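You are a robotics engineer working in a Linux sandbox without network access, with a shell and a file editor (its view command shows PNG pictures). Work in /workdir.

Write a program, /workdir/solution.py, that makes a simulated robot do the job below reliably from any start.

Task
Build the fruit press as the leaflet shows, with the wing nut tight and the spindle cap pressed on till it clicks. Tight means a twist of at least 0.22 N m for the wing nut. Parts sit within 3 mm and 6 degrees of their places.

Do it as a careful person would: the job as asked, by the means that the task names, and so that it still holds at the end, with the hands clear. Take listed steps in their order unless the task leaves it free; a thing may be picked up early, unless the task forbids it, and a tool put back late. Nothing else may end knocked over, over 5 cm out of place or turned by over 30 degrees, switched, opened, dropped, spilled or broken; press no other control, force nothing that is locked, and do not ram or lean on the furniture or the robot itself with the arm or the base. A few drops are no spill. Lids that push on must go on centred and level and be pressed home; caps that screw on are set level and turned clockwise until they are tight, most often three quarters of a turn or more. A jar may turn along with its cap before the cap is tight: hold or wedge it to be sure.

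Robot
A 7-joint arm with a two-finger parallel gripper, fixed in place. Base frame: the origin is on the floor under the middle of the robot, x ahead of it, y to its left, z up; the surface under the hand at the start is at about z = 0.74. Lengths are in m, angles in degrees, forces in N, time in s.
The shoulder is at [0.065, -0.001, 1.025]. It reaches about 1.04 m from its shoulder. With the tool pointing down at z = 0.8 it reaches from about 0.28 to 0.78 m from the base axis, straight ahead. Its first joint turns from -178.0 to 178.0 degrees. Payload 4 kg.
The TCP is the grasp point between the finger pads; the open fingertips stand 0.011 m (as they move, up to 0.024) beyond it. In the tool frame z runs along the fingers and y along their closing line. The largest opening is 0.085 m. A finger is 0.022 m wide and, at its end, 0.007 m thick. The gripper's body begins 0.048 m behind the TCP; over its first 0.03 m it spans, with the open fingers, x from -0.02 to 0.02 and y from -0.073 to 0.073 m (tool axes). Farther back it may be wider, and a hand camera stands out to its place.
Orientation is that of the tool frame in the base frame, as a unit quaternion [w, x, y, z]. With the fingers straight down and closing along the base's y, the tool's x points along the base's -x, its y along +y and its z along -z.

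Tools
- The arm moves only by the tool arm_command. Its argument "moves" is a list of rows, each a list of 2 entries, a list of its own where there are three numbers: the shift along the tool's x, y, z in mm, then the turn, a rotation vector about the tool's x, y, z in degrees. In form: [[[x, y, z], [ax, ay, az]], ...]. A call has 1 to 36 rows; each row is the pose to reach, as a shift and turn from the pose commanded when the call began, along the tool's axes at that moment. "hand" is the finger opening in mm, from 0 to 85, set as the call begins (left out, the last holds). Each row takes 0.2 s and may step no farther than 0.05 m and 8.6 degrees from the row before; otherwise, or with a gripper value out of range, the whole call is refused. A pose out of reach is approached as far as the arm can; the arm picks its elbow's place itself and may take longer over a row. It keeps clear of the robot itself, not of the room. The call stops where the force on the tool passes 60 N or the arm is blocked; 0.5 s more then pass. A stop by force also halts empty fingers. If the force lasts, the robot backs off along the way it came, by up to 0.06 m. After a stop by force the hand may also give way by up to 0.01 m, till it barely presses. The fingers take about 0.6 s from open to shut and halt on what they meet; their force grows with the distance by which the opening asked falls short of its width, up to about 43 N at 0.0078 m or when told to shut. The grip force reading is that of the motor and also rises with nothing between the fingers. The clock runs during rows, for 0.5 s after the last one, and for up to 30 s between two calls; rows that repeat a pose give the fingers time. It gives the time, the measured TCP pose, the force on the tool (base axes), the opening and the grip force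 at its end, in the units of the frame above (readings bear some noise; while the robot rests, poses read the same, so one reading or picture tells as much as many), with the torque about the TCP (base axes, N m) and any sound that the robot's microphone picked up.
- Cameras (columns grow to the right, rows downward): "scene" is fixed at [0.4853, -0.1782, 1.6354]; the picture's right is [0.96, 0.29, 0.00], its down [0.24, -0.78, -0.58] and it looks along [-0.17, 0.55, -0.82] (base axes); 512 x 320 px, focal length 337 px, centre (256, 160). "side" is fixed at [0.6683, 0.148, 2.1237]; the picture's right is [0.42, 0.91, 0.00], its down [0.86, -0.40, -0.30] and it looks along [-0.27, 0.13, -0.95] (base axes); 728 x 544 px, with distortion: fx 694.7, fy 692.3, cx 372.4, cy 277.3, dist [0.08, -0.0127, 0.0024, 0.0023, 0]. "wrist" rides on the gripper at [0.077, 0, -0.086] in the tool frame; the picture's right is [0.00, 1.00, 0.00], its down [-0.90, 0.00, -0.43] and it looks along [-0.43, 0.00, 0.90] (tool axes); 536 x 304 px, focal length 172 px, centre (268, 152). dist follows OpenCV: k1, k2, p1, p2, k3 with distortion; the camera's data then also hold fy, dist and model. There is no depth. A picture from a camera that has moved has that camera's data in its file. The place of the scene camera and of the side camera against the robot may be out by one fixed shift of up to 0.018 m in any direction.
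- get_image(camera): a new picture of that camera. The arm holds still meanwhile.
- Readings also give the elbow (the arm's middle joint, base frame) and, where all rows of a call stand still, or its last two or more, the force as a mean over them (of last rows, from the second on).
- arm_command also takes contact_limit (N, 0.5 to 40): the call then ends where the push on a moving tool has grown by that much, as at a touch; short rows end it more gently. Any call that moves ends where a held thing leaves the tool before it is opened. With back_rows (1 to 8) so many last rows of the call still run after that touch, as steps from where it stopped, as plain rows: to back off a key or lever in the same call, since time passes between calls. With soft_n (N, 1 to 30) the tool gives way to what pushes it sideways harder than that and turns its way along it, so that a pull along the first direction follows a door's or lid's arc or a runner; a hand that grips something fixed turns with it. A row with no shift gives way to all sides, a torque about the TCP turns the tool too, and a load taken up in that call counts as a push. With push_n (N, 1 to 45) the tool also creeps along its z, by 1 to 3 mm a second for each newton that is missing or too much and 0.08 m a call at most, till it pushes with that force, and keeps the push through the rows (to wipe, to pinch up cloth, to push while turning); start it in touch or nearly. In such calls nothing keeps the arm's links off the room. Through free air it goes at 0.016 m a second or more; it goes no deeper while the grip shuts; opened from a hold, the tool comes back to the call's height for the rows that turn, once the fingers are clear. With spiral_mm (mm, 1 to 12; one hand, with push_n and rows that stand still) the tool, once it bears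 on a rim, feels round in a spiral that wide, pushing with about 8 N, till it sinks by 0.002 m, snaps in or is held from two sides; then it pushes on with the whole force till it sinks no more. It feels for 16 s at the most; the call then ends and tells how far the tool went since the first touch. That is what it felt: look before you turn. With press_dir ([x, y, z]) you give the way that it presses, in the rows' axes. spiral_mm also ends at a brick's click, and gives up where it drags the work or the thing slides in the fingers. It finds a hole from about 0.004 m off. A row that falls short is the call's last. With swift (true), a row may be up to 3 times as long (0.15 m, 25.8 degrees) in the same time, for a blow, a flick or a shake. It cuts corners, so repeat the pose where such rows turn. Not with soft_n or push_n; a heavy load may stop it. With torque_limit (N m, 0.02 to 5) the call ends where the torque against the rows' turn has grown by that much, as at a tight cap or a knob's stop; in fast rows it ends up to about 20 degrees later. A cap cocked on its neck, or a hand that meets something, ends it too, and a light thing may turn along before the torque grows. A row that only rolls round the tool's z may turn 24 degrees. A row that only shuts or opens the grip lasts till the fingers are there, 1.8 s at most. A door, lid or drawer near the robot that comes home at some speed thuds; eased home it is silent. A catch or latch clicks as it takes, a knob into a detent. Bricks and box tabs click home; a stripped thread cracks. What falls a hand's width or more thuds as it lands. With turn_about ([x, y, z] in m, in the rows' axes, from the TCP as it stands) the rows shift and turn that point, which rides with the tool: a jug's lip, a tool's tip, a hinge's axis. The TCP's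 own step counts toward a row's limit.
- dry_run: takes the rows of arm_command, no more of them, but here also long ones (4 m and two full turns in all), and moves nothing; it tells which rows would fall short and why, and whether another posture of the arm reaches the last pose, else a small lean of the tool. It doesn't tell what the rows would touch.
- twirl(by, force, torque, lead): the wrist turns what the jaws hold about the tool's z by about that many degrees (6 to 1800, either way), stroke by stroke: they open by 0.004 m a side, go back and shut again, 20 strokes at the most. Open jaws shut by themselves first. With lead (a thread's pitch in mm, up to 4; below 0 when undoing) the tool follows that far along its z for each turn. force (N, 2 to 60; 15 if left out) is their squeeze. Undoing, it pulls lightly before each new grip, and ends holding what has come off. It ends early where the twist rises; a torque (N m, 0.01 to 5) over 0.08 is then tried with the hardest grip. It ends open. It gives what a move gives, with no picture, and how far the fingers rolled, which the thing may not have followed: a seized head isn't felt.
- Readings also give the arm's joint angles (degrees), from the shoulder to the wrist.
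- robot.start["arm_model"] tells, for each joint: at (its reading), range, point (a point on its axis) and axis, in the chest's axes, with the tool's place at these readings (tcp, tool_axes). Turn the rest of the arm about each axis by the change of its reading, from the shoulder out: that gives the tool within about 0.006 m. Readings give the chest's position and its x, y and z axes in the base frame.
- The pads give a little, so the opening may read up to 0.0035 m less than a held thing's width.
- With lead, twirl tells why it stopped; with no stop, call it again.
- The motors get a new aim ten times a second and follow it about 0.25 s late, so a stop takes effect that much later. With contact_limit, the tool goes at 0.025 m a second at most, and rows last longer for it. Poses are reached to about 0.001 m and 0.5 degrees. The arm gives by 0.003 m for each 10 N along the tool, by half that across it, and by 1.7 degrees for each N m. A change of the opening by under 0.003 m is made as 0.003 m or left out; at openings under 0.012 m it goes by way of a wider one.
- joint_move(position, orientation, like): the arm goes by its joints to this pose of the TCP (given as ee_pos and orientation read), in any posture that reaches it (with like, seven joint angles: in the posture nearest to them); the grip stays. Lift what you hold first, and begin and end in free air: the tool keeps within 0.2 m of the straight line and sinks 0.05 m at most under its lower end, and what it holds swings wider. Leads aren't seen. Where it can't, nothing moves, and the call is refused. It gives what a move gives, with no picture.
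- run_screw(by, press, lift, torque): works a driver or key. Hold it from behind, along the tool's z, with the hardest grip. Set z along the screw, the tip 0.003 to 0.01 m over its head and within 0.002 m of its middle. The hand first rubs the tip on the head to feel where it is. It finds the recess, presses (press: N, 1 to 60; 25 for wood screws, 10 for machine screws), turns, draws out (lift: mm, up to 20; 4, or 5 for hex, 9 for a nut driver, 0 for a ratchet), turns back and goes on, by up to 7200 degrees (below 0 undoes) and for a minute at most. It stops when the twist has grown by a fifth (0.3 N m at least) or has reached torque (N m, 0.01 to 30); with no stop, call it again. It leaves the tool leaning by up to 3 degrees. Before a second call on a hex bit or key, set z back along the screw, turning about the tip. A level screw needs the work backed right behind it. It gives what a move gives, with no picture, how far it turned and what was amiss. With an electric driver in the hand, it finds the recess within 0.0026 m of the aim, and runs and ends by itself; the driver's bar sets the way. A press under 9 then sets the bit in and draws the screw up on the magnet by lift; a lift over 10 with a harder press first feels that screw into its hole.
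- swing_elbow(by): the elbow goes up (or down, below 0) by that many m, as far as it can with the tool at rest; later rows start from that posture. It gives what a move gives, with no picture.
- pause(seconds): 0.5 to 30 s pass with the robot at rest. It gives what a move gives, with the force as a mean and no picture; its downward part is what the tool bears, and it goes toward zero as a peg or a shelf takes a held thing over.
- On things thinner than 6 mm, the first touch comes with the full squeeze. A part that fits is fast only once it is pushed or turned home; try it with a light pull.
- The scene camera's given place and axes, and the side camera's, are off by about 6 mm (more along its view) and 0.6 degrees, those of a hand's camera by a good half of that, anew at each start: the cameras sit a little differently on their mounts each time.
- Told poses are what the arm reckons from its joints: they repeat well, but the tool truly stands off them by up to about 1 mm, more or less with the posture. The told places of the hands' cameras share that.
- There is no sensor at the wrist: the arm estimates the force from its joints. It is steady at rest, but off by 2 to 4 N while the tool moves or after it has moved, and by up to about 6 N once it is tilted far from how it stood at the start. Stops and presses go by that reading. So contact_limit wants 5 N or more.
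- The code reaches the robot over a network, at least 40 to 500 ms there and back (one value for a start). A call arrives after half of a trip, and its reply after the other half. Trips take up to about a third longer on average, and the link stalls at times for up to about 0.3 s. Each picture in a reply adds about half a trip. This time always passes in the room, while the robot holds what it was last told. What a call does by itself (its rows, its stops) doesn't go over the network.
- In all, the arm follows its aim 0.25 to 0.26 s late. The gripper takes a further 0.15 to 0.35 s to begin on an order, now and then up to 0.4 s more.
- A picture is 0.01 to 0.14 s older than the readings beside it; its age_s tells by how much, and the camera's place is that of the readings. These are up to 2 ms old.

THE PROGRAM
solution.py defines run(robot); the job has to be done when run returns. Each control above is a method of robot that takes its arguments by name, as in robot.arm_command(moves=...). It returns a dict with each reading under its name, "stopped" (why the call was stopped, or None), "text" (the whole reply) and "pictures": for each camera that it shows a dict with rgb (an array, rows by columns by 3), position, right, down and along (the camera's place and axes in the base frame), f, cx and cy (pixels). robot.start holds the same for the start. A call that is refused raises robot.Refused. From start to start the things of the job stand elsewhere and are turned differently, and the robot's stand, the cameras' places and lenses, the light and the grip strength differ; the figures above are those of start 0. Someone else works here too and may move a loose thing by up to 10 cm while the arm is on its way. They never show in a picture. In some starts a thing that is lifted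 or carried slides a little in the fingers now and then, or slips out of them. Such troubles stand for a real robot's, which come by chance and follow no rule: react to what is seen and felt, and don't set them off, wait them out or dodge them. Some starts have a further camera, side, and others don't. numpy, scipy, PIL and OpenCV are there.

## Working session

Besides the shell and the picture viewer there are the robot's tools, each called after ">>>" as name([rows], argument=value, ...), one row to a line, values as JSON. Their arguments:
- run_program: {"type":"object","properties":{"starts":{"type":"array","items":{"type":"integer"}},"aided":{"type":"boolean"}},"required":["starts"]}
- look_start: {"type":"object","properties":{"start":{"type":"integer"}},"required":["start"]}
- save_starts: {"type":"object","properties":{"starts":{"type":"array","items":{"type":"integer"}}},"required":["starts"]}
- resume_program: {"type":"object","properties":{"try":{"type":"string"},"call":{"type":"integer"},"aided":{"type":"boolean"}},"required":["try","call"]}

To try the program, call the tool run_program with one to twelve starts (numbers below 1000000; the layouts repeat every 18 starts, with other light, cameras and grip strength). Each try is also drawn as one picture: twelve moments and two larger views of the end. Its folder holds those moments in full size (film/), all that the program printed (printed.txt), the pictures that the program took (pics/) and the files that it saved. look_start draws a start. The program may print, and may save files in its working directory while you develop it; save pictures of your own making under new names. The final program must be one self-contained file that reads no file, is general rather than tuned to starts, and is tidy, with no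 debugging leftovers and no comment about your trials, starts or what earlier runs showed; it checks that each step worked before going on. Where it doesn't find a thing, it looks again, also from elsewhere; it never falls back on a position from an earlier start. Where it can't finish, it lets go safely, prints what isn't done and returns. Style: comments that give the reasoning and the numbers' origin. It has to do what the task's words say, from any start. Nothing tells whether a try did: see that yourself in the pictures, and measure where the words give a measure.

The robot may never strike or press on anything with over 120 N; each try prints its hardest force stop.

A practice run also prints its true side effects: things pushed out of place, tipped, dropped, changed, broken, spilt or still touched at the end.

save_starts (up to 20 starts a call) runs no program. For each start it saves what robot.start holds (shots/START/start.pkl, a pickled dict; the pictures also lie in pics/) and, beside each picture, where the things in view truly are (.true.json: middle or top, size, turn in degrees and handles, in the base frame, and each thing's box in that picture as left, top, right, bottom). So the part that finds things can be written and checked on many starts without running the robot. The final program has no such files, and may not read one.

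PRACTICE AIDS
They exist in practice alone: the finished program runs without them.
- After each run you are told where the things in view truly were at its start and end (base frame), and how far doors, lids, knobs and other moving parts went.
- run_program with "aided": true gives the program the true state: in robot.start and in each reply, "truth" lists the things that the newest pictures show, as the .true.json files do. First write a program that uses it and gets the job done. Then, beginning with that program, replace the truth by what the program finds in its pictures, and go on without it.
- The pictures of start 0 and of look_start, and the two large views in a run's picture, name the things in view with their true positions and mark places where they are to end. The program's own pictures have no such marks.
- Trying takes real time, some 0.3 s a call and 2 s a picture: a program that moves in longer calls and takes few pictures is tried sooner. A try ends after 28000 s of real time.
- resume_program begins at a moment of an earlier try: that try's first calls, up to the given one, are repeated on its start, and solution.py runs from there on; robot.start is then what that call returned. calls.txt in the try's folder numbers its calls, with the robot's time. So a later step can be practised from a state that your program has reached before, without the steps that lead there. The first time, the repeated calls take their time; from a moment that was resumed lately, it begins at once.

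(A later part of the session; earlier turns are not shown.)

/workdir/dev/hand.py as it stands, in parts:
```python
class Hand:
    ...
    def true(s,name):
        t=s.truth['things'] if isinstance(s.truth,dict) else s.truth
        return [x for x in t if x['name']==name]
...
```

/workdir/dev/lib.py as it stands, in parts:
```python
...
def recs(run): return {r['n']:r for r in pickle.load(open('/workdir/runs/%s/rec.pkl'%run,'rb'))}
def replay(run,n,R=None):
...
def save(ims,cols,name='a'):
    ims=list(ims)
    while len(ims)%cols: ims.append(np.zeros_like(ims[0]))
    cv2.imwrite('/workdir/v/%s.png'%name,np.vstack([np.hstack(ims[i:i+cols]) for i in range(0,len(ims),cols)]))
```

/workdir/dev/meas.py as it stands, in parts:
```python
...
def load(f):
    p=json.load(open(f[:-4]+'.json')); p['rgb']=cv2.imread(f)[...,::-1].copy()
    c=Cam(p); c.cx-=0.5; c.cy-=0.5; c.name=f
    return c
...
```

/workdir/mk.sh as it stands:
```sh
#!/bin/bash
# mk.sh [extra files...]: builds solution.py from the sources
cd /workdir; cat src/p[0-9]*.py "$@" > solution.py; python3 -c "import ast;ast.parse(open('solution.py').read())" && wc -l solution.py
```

```bash
cd /workdir && cat dev/hook.py dev/lib.py dev/ov.py dev/t2.py dev/t10.py
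```

```text
# ---- practice logging (not part of the final program)
import pickle as _pickle, time as _time, traceback as _tb
np.set_printoptions(suppress=True, linewidth=220, precision=4)
_S = {"n": 0, "t": 0.0, "truth": None, "rec": [], "depth": 0}
def say(*a):
    with open("log.txt", "a") as f: print("%3d %5.1f" % (_S["n"], _S["t"]), *a, file=f)
def _mm(v): return np.round(1000 * np.asarray(v), 1).tolist()
def _d(A, B): return _mm((inv(A) @ B)[:3, 3]), np.round(turn_between(A, B), 1).tolist()
class _Robot:
    def __init__(s, r): s.r, s.start, s.Refused = r, r.start, r.Refused
    def __getattr__(s, name):
        def call(**kw):
            out = getattr(s.r, name)(**kw); _S["n"] += 1; _S["t"] = out.get("t", _S["t"]); _S["reply"] = out
            if name == "get_image": _S["truth"] = out.get("truth")
            return out
        return call
def _true(name, near):
    t = _S["truth"]
    if not t: return None
    t = t["things"] if isinstance(t, dict) else t
    t = [x for x in t if x["name"].split()[-1] == name]
    if not t: return None
    x = min(t, key=lambda x: norm(np.array(x["centre"]) - near))
    return x["centre"], x["yaw"], x["tilt"], x["foot_top_z"]
def _wrap(cls, name, after):
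    if not hasattr(cls, name): return
    old = getattr(cls, name)
    def new(self, *a, **k):
        before = after(self, None, *a, first=True, **k)
        out = old(self, *a, **k)
        after(self, out, *a, first=False, before=before, **k)
        return out
    setattr(cls, name, new)
_read = Arm.read
def _read2(self, reply):
    _read(self, reply); self.reply = reply
Arm.read = _read2
_send = Arm.send
def _send2(self, poses, opening=None, **limits):
    try: return _send(self, poses, opening, **limits)
    finally:
        r = self.reply; extra = [l[:60] for l in r["text"].split("\n") if l.split(":")[0] not in ("t","ee_pos","orientation","ft_force","ft_torque","finger_gap","grasp_force","joint angles","elbow","chest position","chest axes","joints allow a turn about the tool's z of","mean force")]
        st, b, ro = self.posture(self.pose)
        say("   send", len(poses), opening, limits or "", r["ee_pos"], "err", _mm((self.pose - poses[-1])[:3, 3]), round(norm(turn_between(self.pose, poses[-1])), 1), "F", r["ft_force"], "Tz", r["ft_torque"][2], "gap", r["finger_gap"],
            "d%.3f j6 %.0f/%.0f j7 %.0f/%.0f j3 %.0f" % (st, b, r["joint angles"][5], ro, self.roll, r["joint angles"][2]), extra or "")
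Arm.send = _send2
_look = Arm.look
def _look2(self):
    v = _look(self); v.n = _S["n"]; b = _S.get("bench")
    _S["rec"].append(dict(n=v.n, tool=v.tool, gap=v.gap, mount=self.mount, truth=_S["truth"],
        things=[(t.name, t.pose, b.things.index(t.on) if t.on in b.things else None, t is b.held) for t in b.things]))
    _pickle.dump(_S["rec"], open("rec.pkl", "wb"))
    return v
Arm.look = _look2
_fit = fit
def fit(views, shape, T, *a, **k):
    P, share = _fit(views, shape, T, *a, **k); _S["share"] = round(float(share), 2); return P, share
def _centre(thing, T): return carry(T, (0, 0, max(s.high[2] for s in thing.shape) / 2))
def _follow(self, out, thing, view, *a, first, before=None, **k):
    if first: return thing.pose
    say(" follow", thing.name, out, "share", _S["share"], _d(before, thing.pose), np.round(_centre(thing, thing.pose), 4), _true(thing.name, _centre(thing, thing.pose)) or "")
_wrap(Bench, "follow", _follow)
def _held(self, out, view, *a, first, before=None, **k):
    p = self.bench.held
    if first: return p.local
    c = _centre(p, view.tool @ p.local)
    say(" held", p.name, out, _d(before, p.local), np.round(c, 4), round(tilt_of(view.tool @ p.local), 1), _true(p.name, c) or "")
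_wrap(Builder, "follow_held", _held)
def _choose(self, out, part, *a, first, before=None, **k):
    if not first: say("PLAN", part.name, "cost %.1f pitch %.0f" % (out[0], -np.degrees(np.arcsin(out[1].tool[2, 0]))), np.round(part.pose[:3, 3], 3))
_wrap(Planner, "choose", _choose)
def _again(self, out, thing, *a, first, before=None, **k):
    say("FIND", thing.name, "..." if first else np.round(thing.pose[:3, 3], 4), "" if first else round(tilt_of(thing.pose)))
_wrap(Bench, "find_again", _again)
def _seated(self, out, part, *a, first, before=None, **k):
    if not first: say("SEATED", part.name, out, _S["share"], np.round(_centre(part, part.pose), 4), _true(part.name, _centre(part, part.pose)) or "")
_wrap(Builder, "is_seated", _seated)
def _survey(self, out, first, before=None):
    if first: _S["bench"] = self
    else: say("SURVEY", np.round(self.arm.mount * [1e3, 1e3, 1e3, 1, 1, 1], 2), [(t.name, np.round(t.pose[:2, 3], 3).tolist()) for t in self.things if t.name != "stave"])
_wrap(Bench, "survey", _survey)
_run = run
def run(robot):
    try: _run(_Robot(robot))
    except Exception: say(_tb.format_exc()); print(_tb.format_exc()[-600:])
    say("END")
import sys,glob,json,time,pickle,os
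import numpy as np, cv2
for f in sorted(glob.glob('/workdir/src/p[0-9]*.py')): exec(compile(open(f).read(),f,'exec'),globals())
np.set_printoptions(suppress=True,linewidth=200,precision=4)
CAM_IN_TOOL=None
def loadview(f,mount=np.zeros(6),gap=0.085):
    p=json.load(open(f[:-4]+'.json')); p['rgb']=cv2.imread(f)[...,::-1].copy()
    C=shift(*p['position']); C[:3,:3]=Rotation.from_matrix(np.array([p['right'],p['down'],p['along']]).T).as_matrix()
    M=shift(0.077,0,-0.086); a=np.radians(25.6); M[:3,:3]=np.array([[0,1,0],[-np.cos(a),0,-np.sin(a)],[-np.sin(a),0,np.cos(a)]]).T
    v=View(p,C@inv(M),gap,mount); v.name=f; return v
def truth(k):
    out={}
    for cam in('side','scene','wrist'):
        for t in json.load(open('/workdir/shots/%d/pics/000_%s.true.json'%(k%18,cam)))['things']:
            n={'press stand':'stand','drain disc':'disc','pressing plate':'plate','basket hoop':'hoop','pressing block':'block','thrust collar':'collar','oak stave':'stave'}[t['name']]
            T=shift(t['centre'][0],t['centre'][1],t['foot_top_z'][0])@spin(Z,t['yaw']+(90 if n=='stave' else 0))
            if n=='stand': T=T@shift(0,0.013,0)
            if not any(apart(T,o)<0.005 for o in out.setdefault(n,[])): out[n].append(T)
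    return out
def draw(v,P,k=4,pad=12,col=(0,255,0),gamma=0.8,P2=None):
    uv=v.project(P); x0,y0=np.maximum(uv.min(0)-pad,0).astype(int); x1,y1=(uv.max(0)+pad).astype(int)
    im=cv2.resize((255*(v.rgb[y0:y1,x0:x1,::-1]/255.)**gamma).astype(np.uint8),None,fx=k,fy=k,interpolation=cv2.INTER_CUBIC)
    for u,w in (uv-[x0,y0]+.5)*k-.5: cv2.circle(im,(int(round(u)),int(round(w))),1,col,-1)
    if P2 is not None:
        for u,w in (v.project(P2)-[x0,y0]+.5)*k-.5: cv2.circle(im,(int(round(u)),int(round(w))),1,(255,0,0),-1)
    return im
def drawfit(v,shape,T,around=(),size=400,text=''):
    P=v.edges(placed(shape,T),list(around))[0]
    if len(P)<2: return np.zeros((size,size,3),np.uint8)
    uv=v.project(P); k=size/((uv.max(0)-uv.min(0)).max()+24)
    im=draw(v,P,k); cv2.putText(im,text,(2,14),0,0.5,(255,255,0),1); return im
def sheet(ims,cols,size=400,name='a'):
    out=[]
    for im in ims:
        s=size/max(im.shape[:2])
        if abs(s-1)>0.02: im=cv2.resize(im,None,fx=s,fy=s,interpolation=cv2.INTER_AREA if s<1 else cv2.INTER_CUBIC)
        o=np.zeros((size,size,3),np.uint8); im=im[:size,:size]; o[:im.shape[0],:im.shape[1]]=im; out.append(o)
    while len(out)%cols: out.append(np.zeros_like(out[0]))
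    cv2.imwrite('/workdir/v/%s.png'%name,np.vstack([np.hstack(out[i:i+cols]) for i in range(0,len(out),cols)]))
def wrist(run): return sorted(glob.glob('/workdir/runs/%s/pics/*_wrist.png'%run))
def recs(run): return {r['n']:r for r in pickle.load(open('/workdir/runs/%s/rec.pkl'%run,'rb'))}
def replay(run,n,R=None):
    R=R or recs(run); r=R[n]; f=wrist(run)[-len(R):][list(R).index(n)]
    p=json.load(open(f[:-4]+'.json')); p['rgb']=cv2.imread(f)[...,::-1].copy()
    later=[x['mount'] for x in R.values() if x['mount'].any()]
    v=View(p,r['tool'],r['gap'],later[0] if later else r['mount']); v.name=f; v.truth=r['truth']
    class A: pass
    b=Bench(A()); b.things=[Thing(t[0],t[1]) for t in r['things']]
    for t,x in zip(b.things,r['things']):
        if x[2] is not None: t.put(x[1],b.things[x[2]])
        if x[3]: b.held=t
        if t.name=='stand': b.stand=t
    return v,b
def overlay(v,b,k=2,box=None,gamma=0.8):
    S=b.solids()+(placed(b.held.shape,v.tool@b.held.local) if b.held else [])
    im=cv2.resize((255*(v.rgb[...,::-1]/255.)**gamma).astype(np.uint8),None,fx=k,fy=k,interpolation=cv2.INTER_CUBIC)
    for t in b.things:
        sh=placed(t.shape,v.tool@t.local if t is b.held else t.pose)
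        P=v.edges(sh,S)[0]
        for u,w in (v.project(P)+.5)*k-.5: cv2.circle(im,(int(round(u)),int(round(w))),1 if k>2 else 0,(255,255,0) if t is b.held else (0,255,0),-1)
    if box: im=im[box[1]*k:box[3]*k,box[0]*k:box[2]*k]
    return im
def save(ims,cols,name='a'):
    ims=list(ims)
    while len(ims)%cols: ims.append(np.zeros_like(ims[0]))
    cv2.imwrite('/workdir/v/%s.png'%name,np.vstack([np.hstack(ims[i:i+cols]) for i in range(0,len(ims),cols)]))
from lib import *
run=sys.argv[1]; k=int(sys.argv[2]); box=eval(sys.argv[3]); R=recs(run)
ims=[]
for n in map(int,sys.argv[4:]):
    v,b=replay(run,n,R); im=overlay(v,b,k,box).copy(); cv2.putText(im,str(n),(4,20),0,0.7,(255,0,255),2); ims.append(im)
save(ims,max(1,1700//ims[0].shape[1]))
from lib import *
class FakeArm: pass
cal=pickle.load(open('cal.pkl','rb'))
ims=[]
_settle=settle
def settle(*a,**k):
    r=_settle(*a,**k); sc.append(round(float(r[1]),2)); return r
import lib; lib.settle=settle
for k in map(int,sys.argv[1:]):
    vs=[loadview(f) for f in wrist('015_start%d'%k)[1:10]]; tr=truth(k)
    b=Bench(None); b.arm=FakeArm(); it=iter([vs[:5],vs[5:]]); b.sweep=lambda r=0.6:next(it); b.look_round_stand=lambda r:next(it)
    sc=[]; t=time.time()
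    _add=b.add
    def add(*a,**kw):
        sc.clear(); t=time.time(); x=_add(*a,**kw); n=x.name
        print('  ',n.ljust(8),round(time.time()-t,1),sc,np.round(x.pose[:2,3],3),round(bearing(x.pose[:,0])),(np.round(1e3*(x.pose[:2,3]-tr[n][0][:2,3]),1).tolist(),round(bearing(tr[n][0][:,0]))) if n in tr else ''); return x
    b.add=add
    b.survey(); print(k,time.time()-t,'stave err',max(min(apart(s.pose,T) for s in b.named('stave')) for T in tr['stave']))
    for x in b.things:
        if x.name in('leaflet','rack'): v=min(vs,key=lambda v:norm(v.project(x.pose[:3,3])-[268,90])); ims.append(drawfit(v,x.shape,x.pose,size=300,text=x.name))
sheet(ims,6,300)
from lib import *
class R: pass
def world(k):
    r=R(); r.start=pickle.load(open('/workdir/shots/%d/start.pkl'%k,'rb')); a=Arm(r); b=Bench(a); tr=truth(k)
    b.stand=Thing('stand',tr['stand'][0]); b.things=[b.stand]
    S=b.stand.pose[:3,3]; b.things.append(Thing('leaflet',shift(*(S+0.245*toward(47)))@spin(Z,47)))
    for n in('disc','hoop','plate','block','collar'):
        if n in tr: b.things.append(Thing(n,tr[n][0]))
    groups=[]
    for s in tr['stave']:
        for g in groups:
            if abs((inv(g[0])@s)[1,3])<0.01: g.append(s); break
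        else: groups.append([s])
    for g in groups:
        xs=sorted((inv(g[0])@s)[0,3] for s in g)
        rk=Thing('rack',g[0]@shift((xs[0]+xs[-1])/2 if xs[-1]-xs[0]>0.21 else xs[-1]-0.11,0,-0.006)); b.things.append(rk)
        for p in POCKETS: s=Thing('stave',shift()); s.put(rk.pose@p,rk); b.things.append(s)
    return b
def desc(b,part,pl):
    c,h,G,P=pl; A=part.pose@G; B=b.stand.pose@P@h.tool
    return '%s %.1f p%.0f j%.0f/%.0f'%(part.name[:3],c,np.degrees(np.arcsin(h.tool[2,0]))*-1,b.arm.posture(A)[2],b.arm.posture(B)[2])
if __name__=='__main__':
  for k in map(int,sys.argv[1:]):
    b=world(k); pl=Planner(b); out=[]; t=time.time()
    def do(part,seat):
        p=pl.choose(part,seat); out.append(desc(b,part,p)); part.put(b.stand.pose@p[3],b.stand)
    do(b.named('disc')[0],shift(z=0.042))
    for s,seat in zip(pl.share_out(b.named('stave'),SLOTS),SLOTS): do(s,seat)
    for n in('hoop','plate','block','collar','nut','cap'):
        if not b.named(n): b.things.append(Thing(n,shift(0.3,0.25,0.74)))
        do(b.named(n)[0],shift(z=PARTS[n][3]))
    print(k,round(time.time()-t),'s',' | '.join(out))
```

View /workdir/start0/pics/000_side.png

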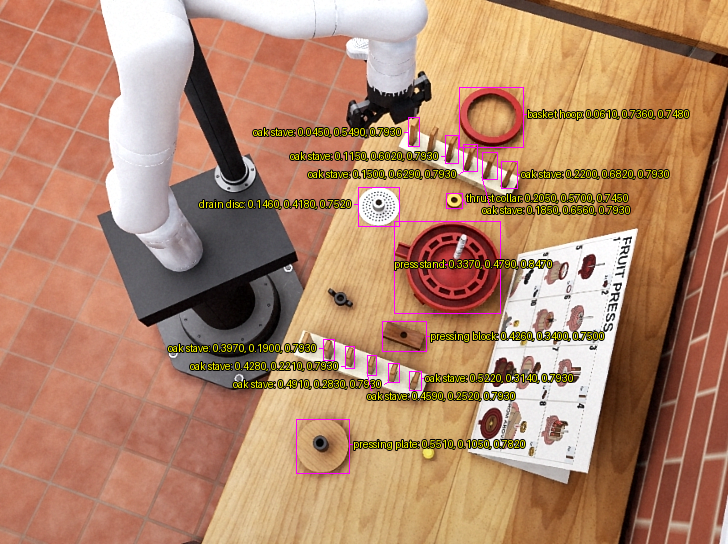

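```bash
cd /workdir && ls runs | tail -8; ls runs/016_start0 | head -20; grep -v "   send" runs/016_start0/log.txt | cut -c1-220 | head -90
```

```text
015_start1
015_start11
015_start2
015_start4
015_start5
015_start7
016_start0
016_start5
calls.txt
film
film.png
log.txt
pics
printed.txt
rec.pkl
solution.py
 18  29.6 SURVEY [ 2.82 -0.5   0.53 -0.27  0.25 -0.31] [('stand', [0.347, 0.488]), ('leaflet', [0.583, 0.547]), ('hoop', [0.061, 0.736]), ('rack', [0.444, 0.237]), ('rack', [0.133, 0.616]), ('disc', [0.146, 0.419]), ('pl
 18  29.6 PLAN disc cost 1.1 pitch 45 [0.146 0.419 0.74 ]
 21  70.6  follow disc True share 0.55 ([-0.5, -0.7, 0.0], [0.0, 0.0, 0.0]) [0.1458 0.4183 0.752 ] ([0.146, 0.418, 0.752], -35.0, 0, [0.74, 0.764])
 26  80.5 FIND disc ... 
 30  87.4 FIND disc [0.1415 0.4229 0.74  ] 0
 30  87.4 PLAN disc cost 1.0 pitch 45 [0.142 0.423 0.74 ]
 32  92.8  follow disc True share 0.54 ([-0.3, 0.2, 0.0], [0.0, 0.0, 0.0]) [0.1412 0.4231 0.752 ] ([0.141, 0.423, 0.752], -24.0, 0, [0.74, 0.764])
 37 102.8  held disc 0.6346863468634686 ([0.6, 0.3, -0.3], [0.0, -0.8, -0.0]) [0.3473 0.4895 0.9764] 0.7 ([0.347, 0.489, 0.977], 6.0, 0, [0.965, 0.989])
 37 102.8  follow stand True share 0.56 ([-0.2, 0.9, 0.0], [0.0, 0.0, -0.1]) [0.3473 0.4891 0.8472] ([0.337, 0.479, 0.847], -45.0, 0, [0.74, 0.955])
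 43 119.0  follow stand True share 0.57 ([-0.1, -0.2, -0.0], [0.0, 0.0, -0.0]) [0.3471 0.489  0.8472] ([0.337, 0.479, 0.847], -45.0, 0, [0.74, 0.955])
 43 119.0 SEATED disc True 0.8 [0.347  0.489  0.7937] ([0.347, 0.488, 0.794], 6.0, 0, [0.782, 0.806])
 43 119.0 PLAN stave cost 0.4 pitch 0 [0.151 0.629 0.746]
 45 129.6  follow rack True share 0.57 ([0.1, -0.9, 0.0], [0.0, 0.0, -0.0]) [0.1339 0.615  0.75  ] 
 45 129.6  follow stave True share 0.8 ([-0.2, 0.9, -0.2], [-0.1, -1.0, 0.2]) [0.15   0.6285 0.7933] ([0.15, 0.629, 0.793], -53.0, 0, [0.746, 0.841])
 50 140.7  held stave 0.7407407407407407 ([0.3, 0.5, -1.2], [0.2, -0.1, -0.1]) [0.3878 0.4473 0.8513] 0.2 ([0.388, 0.447, 0.85], -135.0, 1, [0.803, 0.898])
 50 140.7  follow stand True share 0.71 ([0.9, -0.5, 0.0], [-0.0, -0.0, 0.2]) [0.3473 0.488  0.8472] ([0.337, 0.479, 0.847], -45.0, 0, [0.74, 0.955])
 55 147.3  follow stand True share 0.71 ([0.0, 0.3, 0.0], [-0.0, -0.0, 0.0]) [0.3476 0.4882 0.8472] ([0.337, 0.479, 0.847], -45.0, 0, [0.74, 0.955])
 55 147.3 SEATED stave True 0.83 [0.3887 0.4473 0.8292] ([0.388, 0.447, 0.829], -135.0, 0, [0.782, 0.877])
 55 147.3 PLAN stave cost 1.6 pitch 0 [0.116 0.602 0.746]
 57 153.2  follow rack True share 0.55 ([-0.7, 0.0, 0.0], [0.0, 0.0, -0.1]) [0.1333 0.6146 0.75  ] 
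 57 153.2  follow stave True share 0.81 ([0.3, 0.7, 0.1], [-0.2, -0.9, -0.5]) [0.1149 0.6017 0.7936] ([0.115, 0.602, 0.793], -53.0, 0, [0.746, 0.841])
 62 163.8  held stave 0.8090909090909091 ([0.3, 0.6, -0.3], [0.4, 0.3, -0.0]) [0.404  0.4733 0.8523] 0.7 ([0.404, 0.473, 0.852], -104.0, 1, [0.804, 0.899])
 62 163.8  follow stand True share 0.71 ([-0.2, 0.2, -0.0], [-0.0, -0.0, 0.0]) [0.3475 0.4884 0.8472] ([0.337, 0.479, 0.847], -45.0, 0, [0.74, 0.955])
 67 170.5  follow stand True share 0.72 ([-0.1, -0.2, -0.0], [-0.0, -0.0, 0.1]) [0.3474 0.4884 0.8472] ([0.337, 0.479, 0.847], -45.0, 0, [0.74, 0.955])
 67 170.5 SEATED stave True 0.75 [0.4035 0.4736 0.8292] ([0.402, 0.473, 0.829], -105.0, 0, [0.782, 0.877])
 67 170.5 PLAN stave cost 1.6 pitch 0 [0.186 0.654 0.746]
 69 175.0  follow rack True share 0.56 ([0.4, 0.3, 0.0], [0.0, 0.0, -0.0]) [0.1333 0.6151 0.75  ] 
 69 175.0  follow stave True share 0.79 ([0.2, 0.6, -0.0], [-0.2, -1.1, 0.2]) [0.185  0.6551 0.7935] ([0.185, 0.656, 0.793], -53.0, 0, [0.746, 0.841])
 74 184.9  held stave 0.8240740740740741 ([-0.2, 0.5, -1.1], [0.3, -0.3, -0.0]) [0.4029 0.5023 0.8527] 0.2 ([0.404, 0.503, 0.853], -74.0, 1, [0.806, 0.901])
 74 184.9  follow stand True share 0.7 ([0.2, 0.0, 0.0], [0.0, 0.0, -0.2]) [0.3475 0.4883 0.8472] ([0.337, 0.479, 0.847], -45.0, 0, [0.74, 0.955])
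 78 189.3  held stave 0.8703703703703703 ([-1.6, -0.4, -0.8], [-0.3, 0.4, 0.0]) [0.402  0.5039 0.8522] 0.1 ([0.404, 0.504, 0.854], -75.0, 2, [0.806, 0.902])
 78 189.3  follow stand True share 0.71 ([-0.3, 0.3, -0.0], [0.0, 0.0, -0.1]) [0.3475 0.4887 0.8472] ([0.337, 0.479, 0.847], -45.0, 0, [0.74, 0.955])
 83 195.9  follow stand True share 0.7 ([0.5, -0.1, 0.0], [0.0, 0.0, -0.1]) [0.3478 0.4883 0.8472] ([0.337, 0.479, 0.847], -45.0, 0, [0.74, 0.955])
 83 195.9 SEATED stave True 0.88 [0.4038 0.5032 0.8292] ([0.402, 0.503, 0.829], -75.0, 0, [0.782, 0.877])
 83 195.9 PLAN stave cost 1.7 pitch 0 [0.491 0.283 0.746]
 85 199.9  follow rack True share 0.52 ([0.1, -1.1, 0.0], [0.0, 0.0, -0.1]) [0.4447 0.2359 0.75  ] 
 85 199.9  follow stave True share 0.83 ([0.1, 0.6, 0.1], [-0.2, -0.9, 0.3]) [0.4907 0.2824 0.7936] ([0.491, 0.283, 0.793], -45.0, 0, [0.746, 0.841])
 90 209.7  held stave 0.8425925925925926 ([0.9, 0.3, -1.0], [0.2, -0.4, -0.0]) [0.3884 0.5291 0.8524] 0.6 ([0.388, 0.53, 0.852], -45.0, 0, [0.804, 0.899])
 90 209.7  follow stand True share 0.71 ([-0.7, 0.0, -0.0], [0.0, 0.0, -0.0]) [0.3473 0.4888 0.8472] ([0.337, 0.479, 0.847], -45.0, 0, [0.74, 0.955])
 94 213.7  held stave 0.8518518518518519 ([-1.0, -0.3, -1.0], [-0.1, 0.4, -0.0]) [0.3885 0.5286 0.8531] 0.5 ([0.389, 0.529, 0.853], -45.0, 1, [0.805, 0.901])
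 94 213.7  follow stand True share 0.72 ([-0.0, -0.1, -0.0], [-0.0, -0.0, 0.1]) [0.3472 0.4887 0.8472] ([0.337, 0.479, 0.847], -45.0, 0, [0.74, 0.955])
 98 218.2  held stave 0.87 ([-1.5, -0.6, -0.3], [-0.1, 0.5, 0.0]) [0.3875 0.5298 0.8532] 0.5 ([0.388, 0.531, 0.854], -45.0, 2, [0.806, 0.901])
 98 218.2  follow stand True share 0.73 ([0.1, 0.0, 0.0], [0.0, 0.0, -0.0]) [0.3473 0.4887 0.8472] ([0.337, 0.479, 0.847], -45.0, 0, [0.74, 0.955])
102 222.6  held stave 0.9 ([-1.3, 0.1, 0.0], [0.0, 0.8, -0.0]) [0.3876 0.5301 0.8539] 1.1 ([0.388, 0.531, 0.854], -45.0, 2, [0.807, 0.902])
102 222.6  follow stand True share 0.7 ([-0.1, 0.1, -0.0], [-0.0, -0.0, 0.1]) [0.3473 0.4888 0.8472] ([0.337, 0.479, 0.847], -45.0, 0, [0.74, 0.955])
107 229.1  follow stand False share 0.68 ([-0.0, 0.0, 0.0], [0.0, 0.0, 0.0]) [0.3473 0.4888 0.8472] ([0.337, 0.479, 0.847], -45.0, 0, [0.74, 0.955])
107 229.1 SEATED stave True 0.74 [0.3883 0.5298 0.8292] ([0.388, 0.529, 0.829], -45.0, 0, [0.782, 0.877])
107 229.1 PLAN stave cost 1.6 pitch 0 [0.429 0.22  0.746]
109 233.4  follow rack True share 0.55 ([0.2, -0.4, 0.0], [0.0, 0.0, -0.0]) [0.4451 0.2358 0.75  ] 
109 233.4  follow stave True share 0.92 ([0.0, 1.1, -1.9], [-0.0, -0.2, 0.1]) [0.4286 0.221  0.7916] ([0.428, 0.221, 0.793], -45.0, 0, [0.746, 0.841])
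114 244.8  held stave 0.8055555555555556 ([-1.5, 0.5, -0.6], [0.2, 0.5, -0.0]) [0.3626 0.5437 0.8511] 0.8 ([0.362, 0.545, 0.854], -15.0, 0, [0.807, 0.902])
114 244.8  follow stand True share 0.71 ([0.0, -0.1, -0.0], [-0.0, -0.0, 0.1]) [0.3472 0.4887 0.8472] ([0.337, 0.479, 0.847], -45.0, 0, [0.74, 0.955])
118 249.1  held stave 0.7962962962962963 ([-0.8, -0.4, -0.7], [-0.1, 0.4, 0.0]) [0.3623 0.5444 0.8525] 0.1 ([0.362, 0.546, 0.856], -14.0, 0, [0.808, 0.903])
118 249.1  follow stand True share 0.73 ([-0.1, 0.2, -0.0], [0.0, 0.0, -0.2]) [0.3473 0.4889 0.8472] ([0.337, 0.479, 0.847], -45.0, 0, [0.74, 0.955])
122 253.7  held stave 0.7870370370370371 ([-0.8, 0.2, -0.0], [0.1, 0.0, 0.0]) [0.3626 0.5447 0.8534] 0.1 ([0.363, 0.546, 0.857], -15.0, 0, [0.809, 0.904])
122 253.7  follow stand True share 0.71 ([-0.1, -0.3, -0.0], [-0.0, -0.0, 0.1]) [0.3471 0.4888 0.8472] ([0.337, 0.479, 0.847], -45.0, 0, [0.74, 0.955])
126 258.2  held stave 0.8055555555555556 ([-0.1, 0.3, 0.2], [0.0, 0.0, -0.0]) [0.3611 0.5455 0.854 ] 0.1 ([0.361, 0.547, 0.857], -15.0, 0, [0.81, 0.905])
126 258.2  follow stand True share 0.73 ([-0.2, 0.2, -0.0], [0.0, 0.0, -0.1]) [0.3471 0.4891 0.8472] ([0.337, 0.479, 0.847], -45.0, 0, [0.74, 0.955])
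130 262.7  held stave 0.7685185185185185 ([-0.6, -0.5, 0.3], [-0.1, -0.3, 0.0]) [0.3631 0.5429 0.8543] 0.3 ([0.363, 0.545, 0.857], -15.0, 0, [0.809, 0.904])
130 262.7  follow stand True share 0.73 ([0.2, -0.0, 0.0], [0.0, 0.0, -0.0]) [0.3472 0.4889 0.8472] ([0.337, 0.479, 0.847], -45.0, 0, [0.74, 0.955])
134 267.1  held stave 0.8055555555555556 ([-0.6, 0.2, 1.0], [-0.1, 0.1, -0.0]) [0.3604 0.5443 0.8546] 0.3 ([0.361, 0.546, 0.857], -15.0, 2, [0.809, 0.905])
134 267.1  follow stand True share 0.72 ([-0.2, -0.0, -0.0], [-0.0, -0.0, 0.0]) [0.347  0.489  0.8472] ([0.337, 0.479, 0.847], -45.0, 0, [0.74, 0.955])
137 271.4 END
```

```bash
cd /workdir && ./mk.sh dev/hook.py && cd dev && python3 ov.py 016_start0 6 "(200,100,340,250)" 50 114 && echo ok
```

```text
1336 solution.py
ok
```

View /workdir/v/a.png

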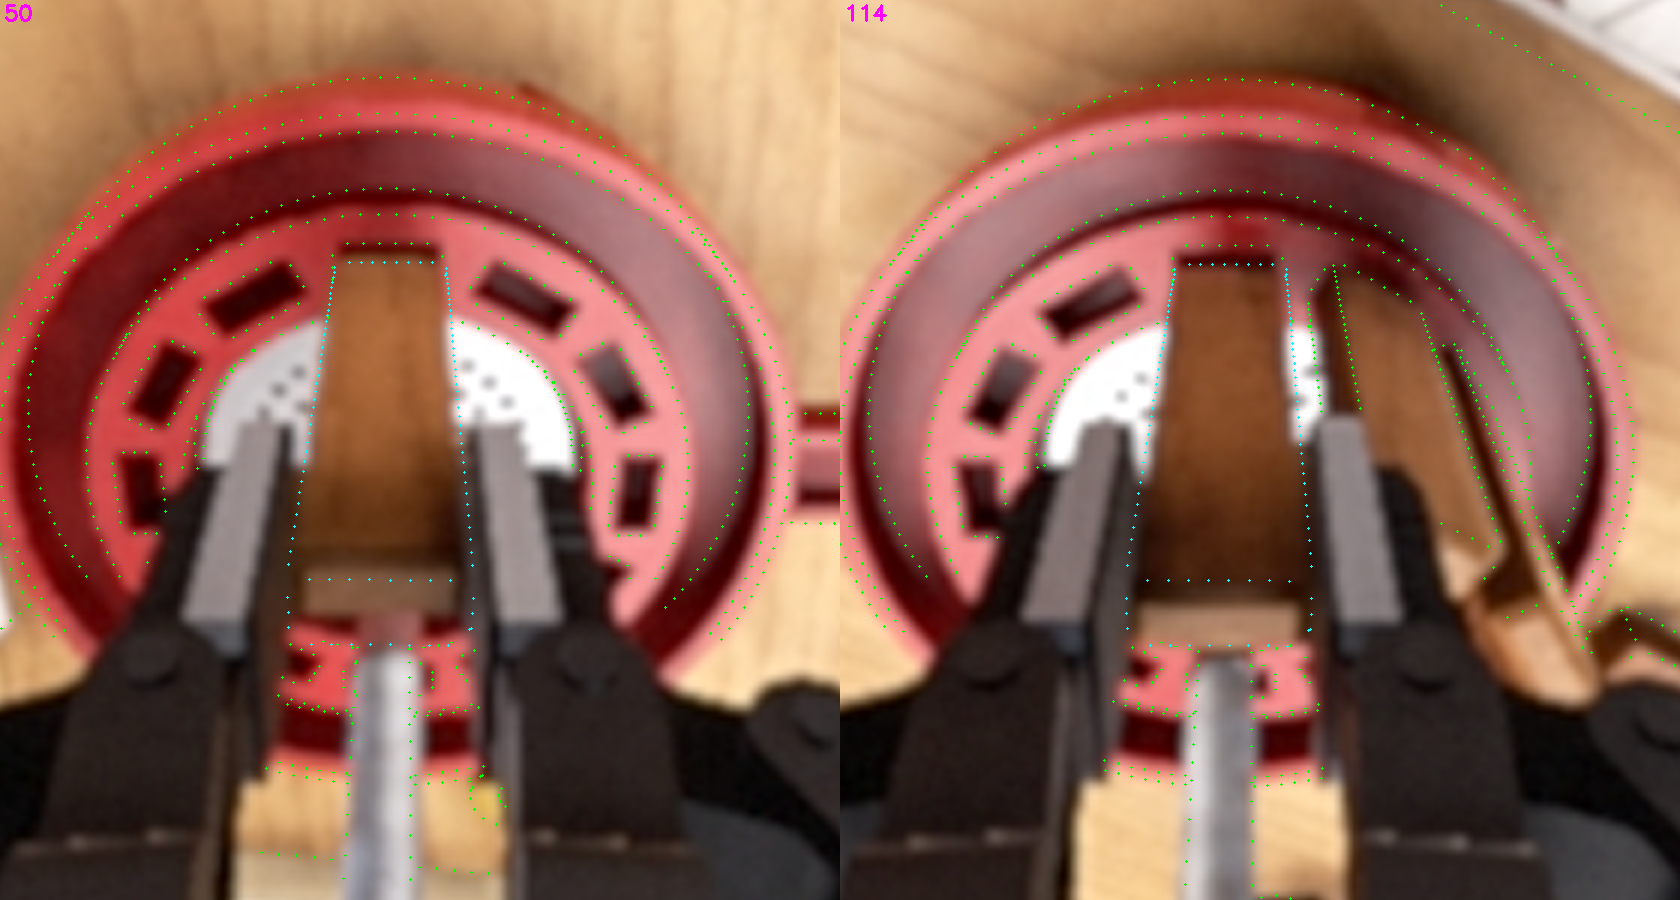

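```bash
cd /workdir/dev && cat > t12.py <<'EOF'
from lib import *
R=recs('016_start0'); ims=[]
for n,box in ((45,(225,130,315,220)),(55,(225,120,315,210)),(114,(310,150,400,240)),(83,(225,120,315,210))):
    v,b=replay('016_start0',n,R)
    im=cv2.resize((255*(v.rgb[box[1]:box[3],box[0]:box[2],::-1]/255.)**0.7).astype(np.uint8),None,fx=9,fy=9,interpolation=cv2.INTER_CUBIC); ims.append(im)
save(ims,2)
t=json.load(open('/workdir/shots/0/pics/000_side.true.json'))['things']
for x in t:
    if 'stave' in x['name']: print(x); break
EOF
python3 t12.py
```

```text
{'name': 'oak stave', 'centre': [0.22, 0.682, 0.793], 'size': [0.022, 0.01, 0.095], 'yaw': -53.0, 'tilt': 0, 'foot_top_z': [0.746, 0.841], 'box': [501, 161, 517, 188]}
```

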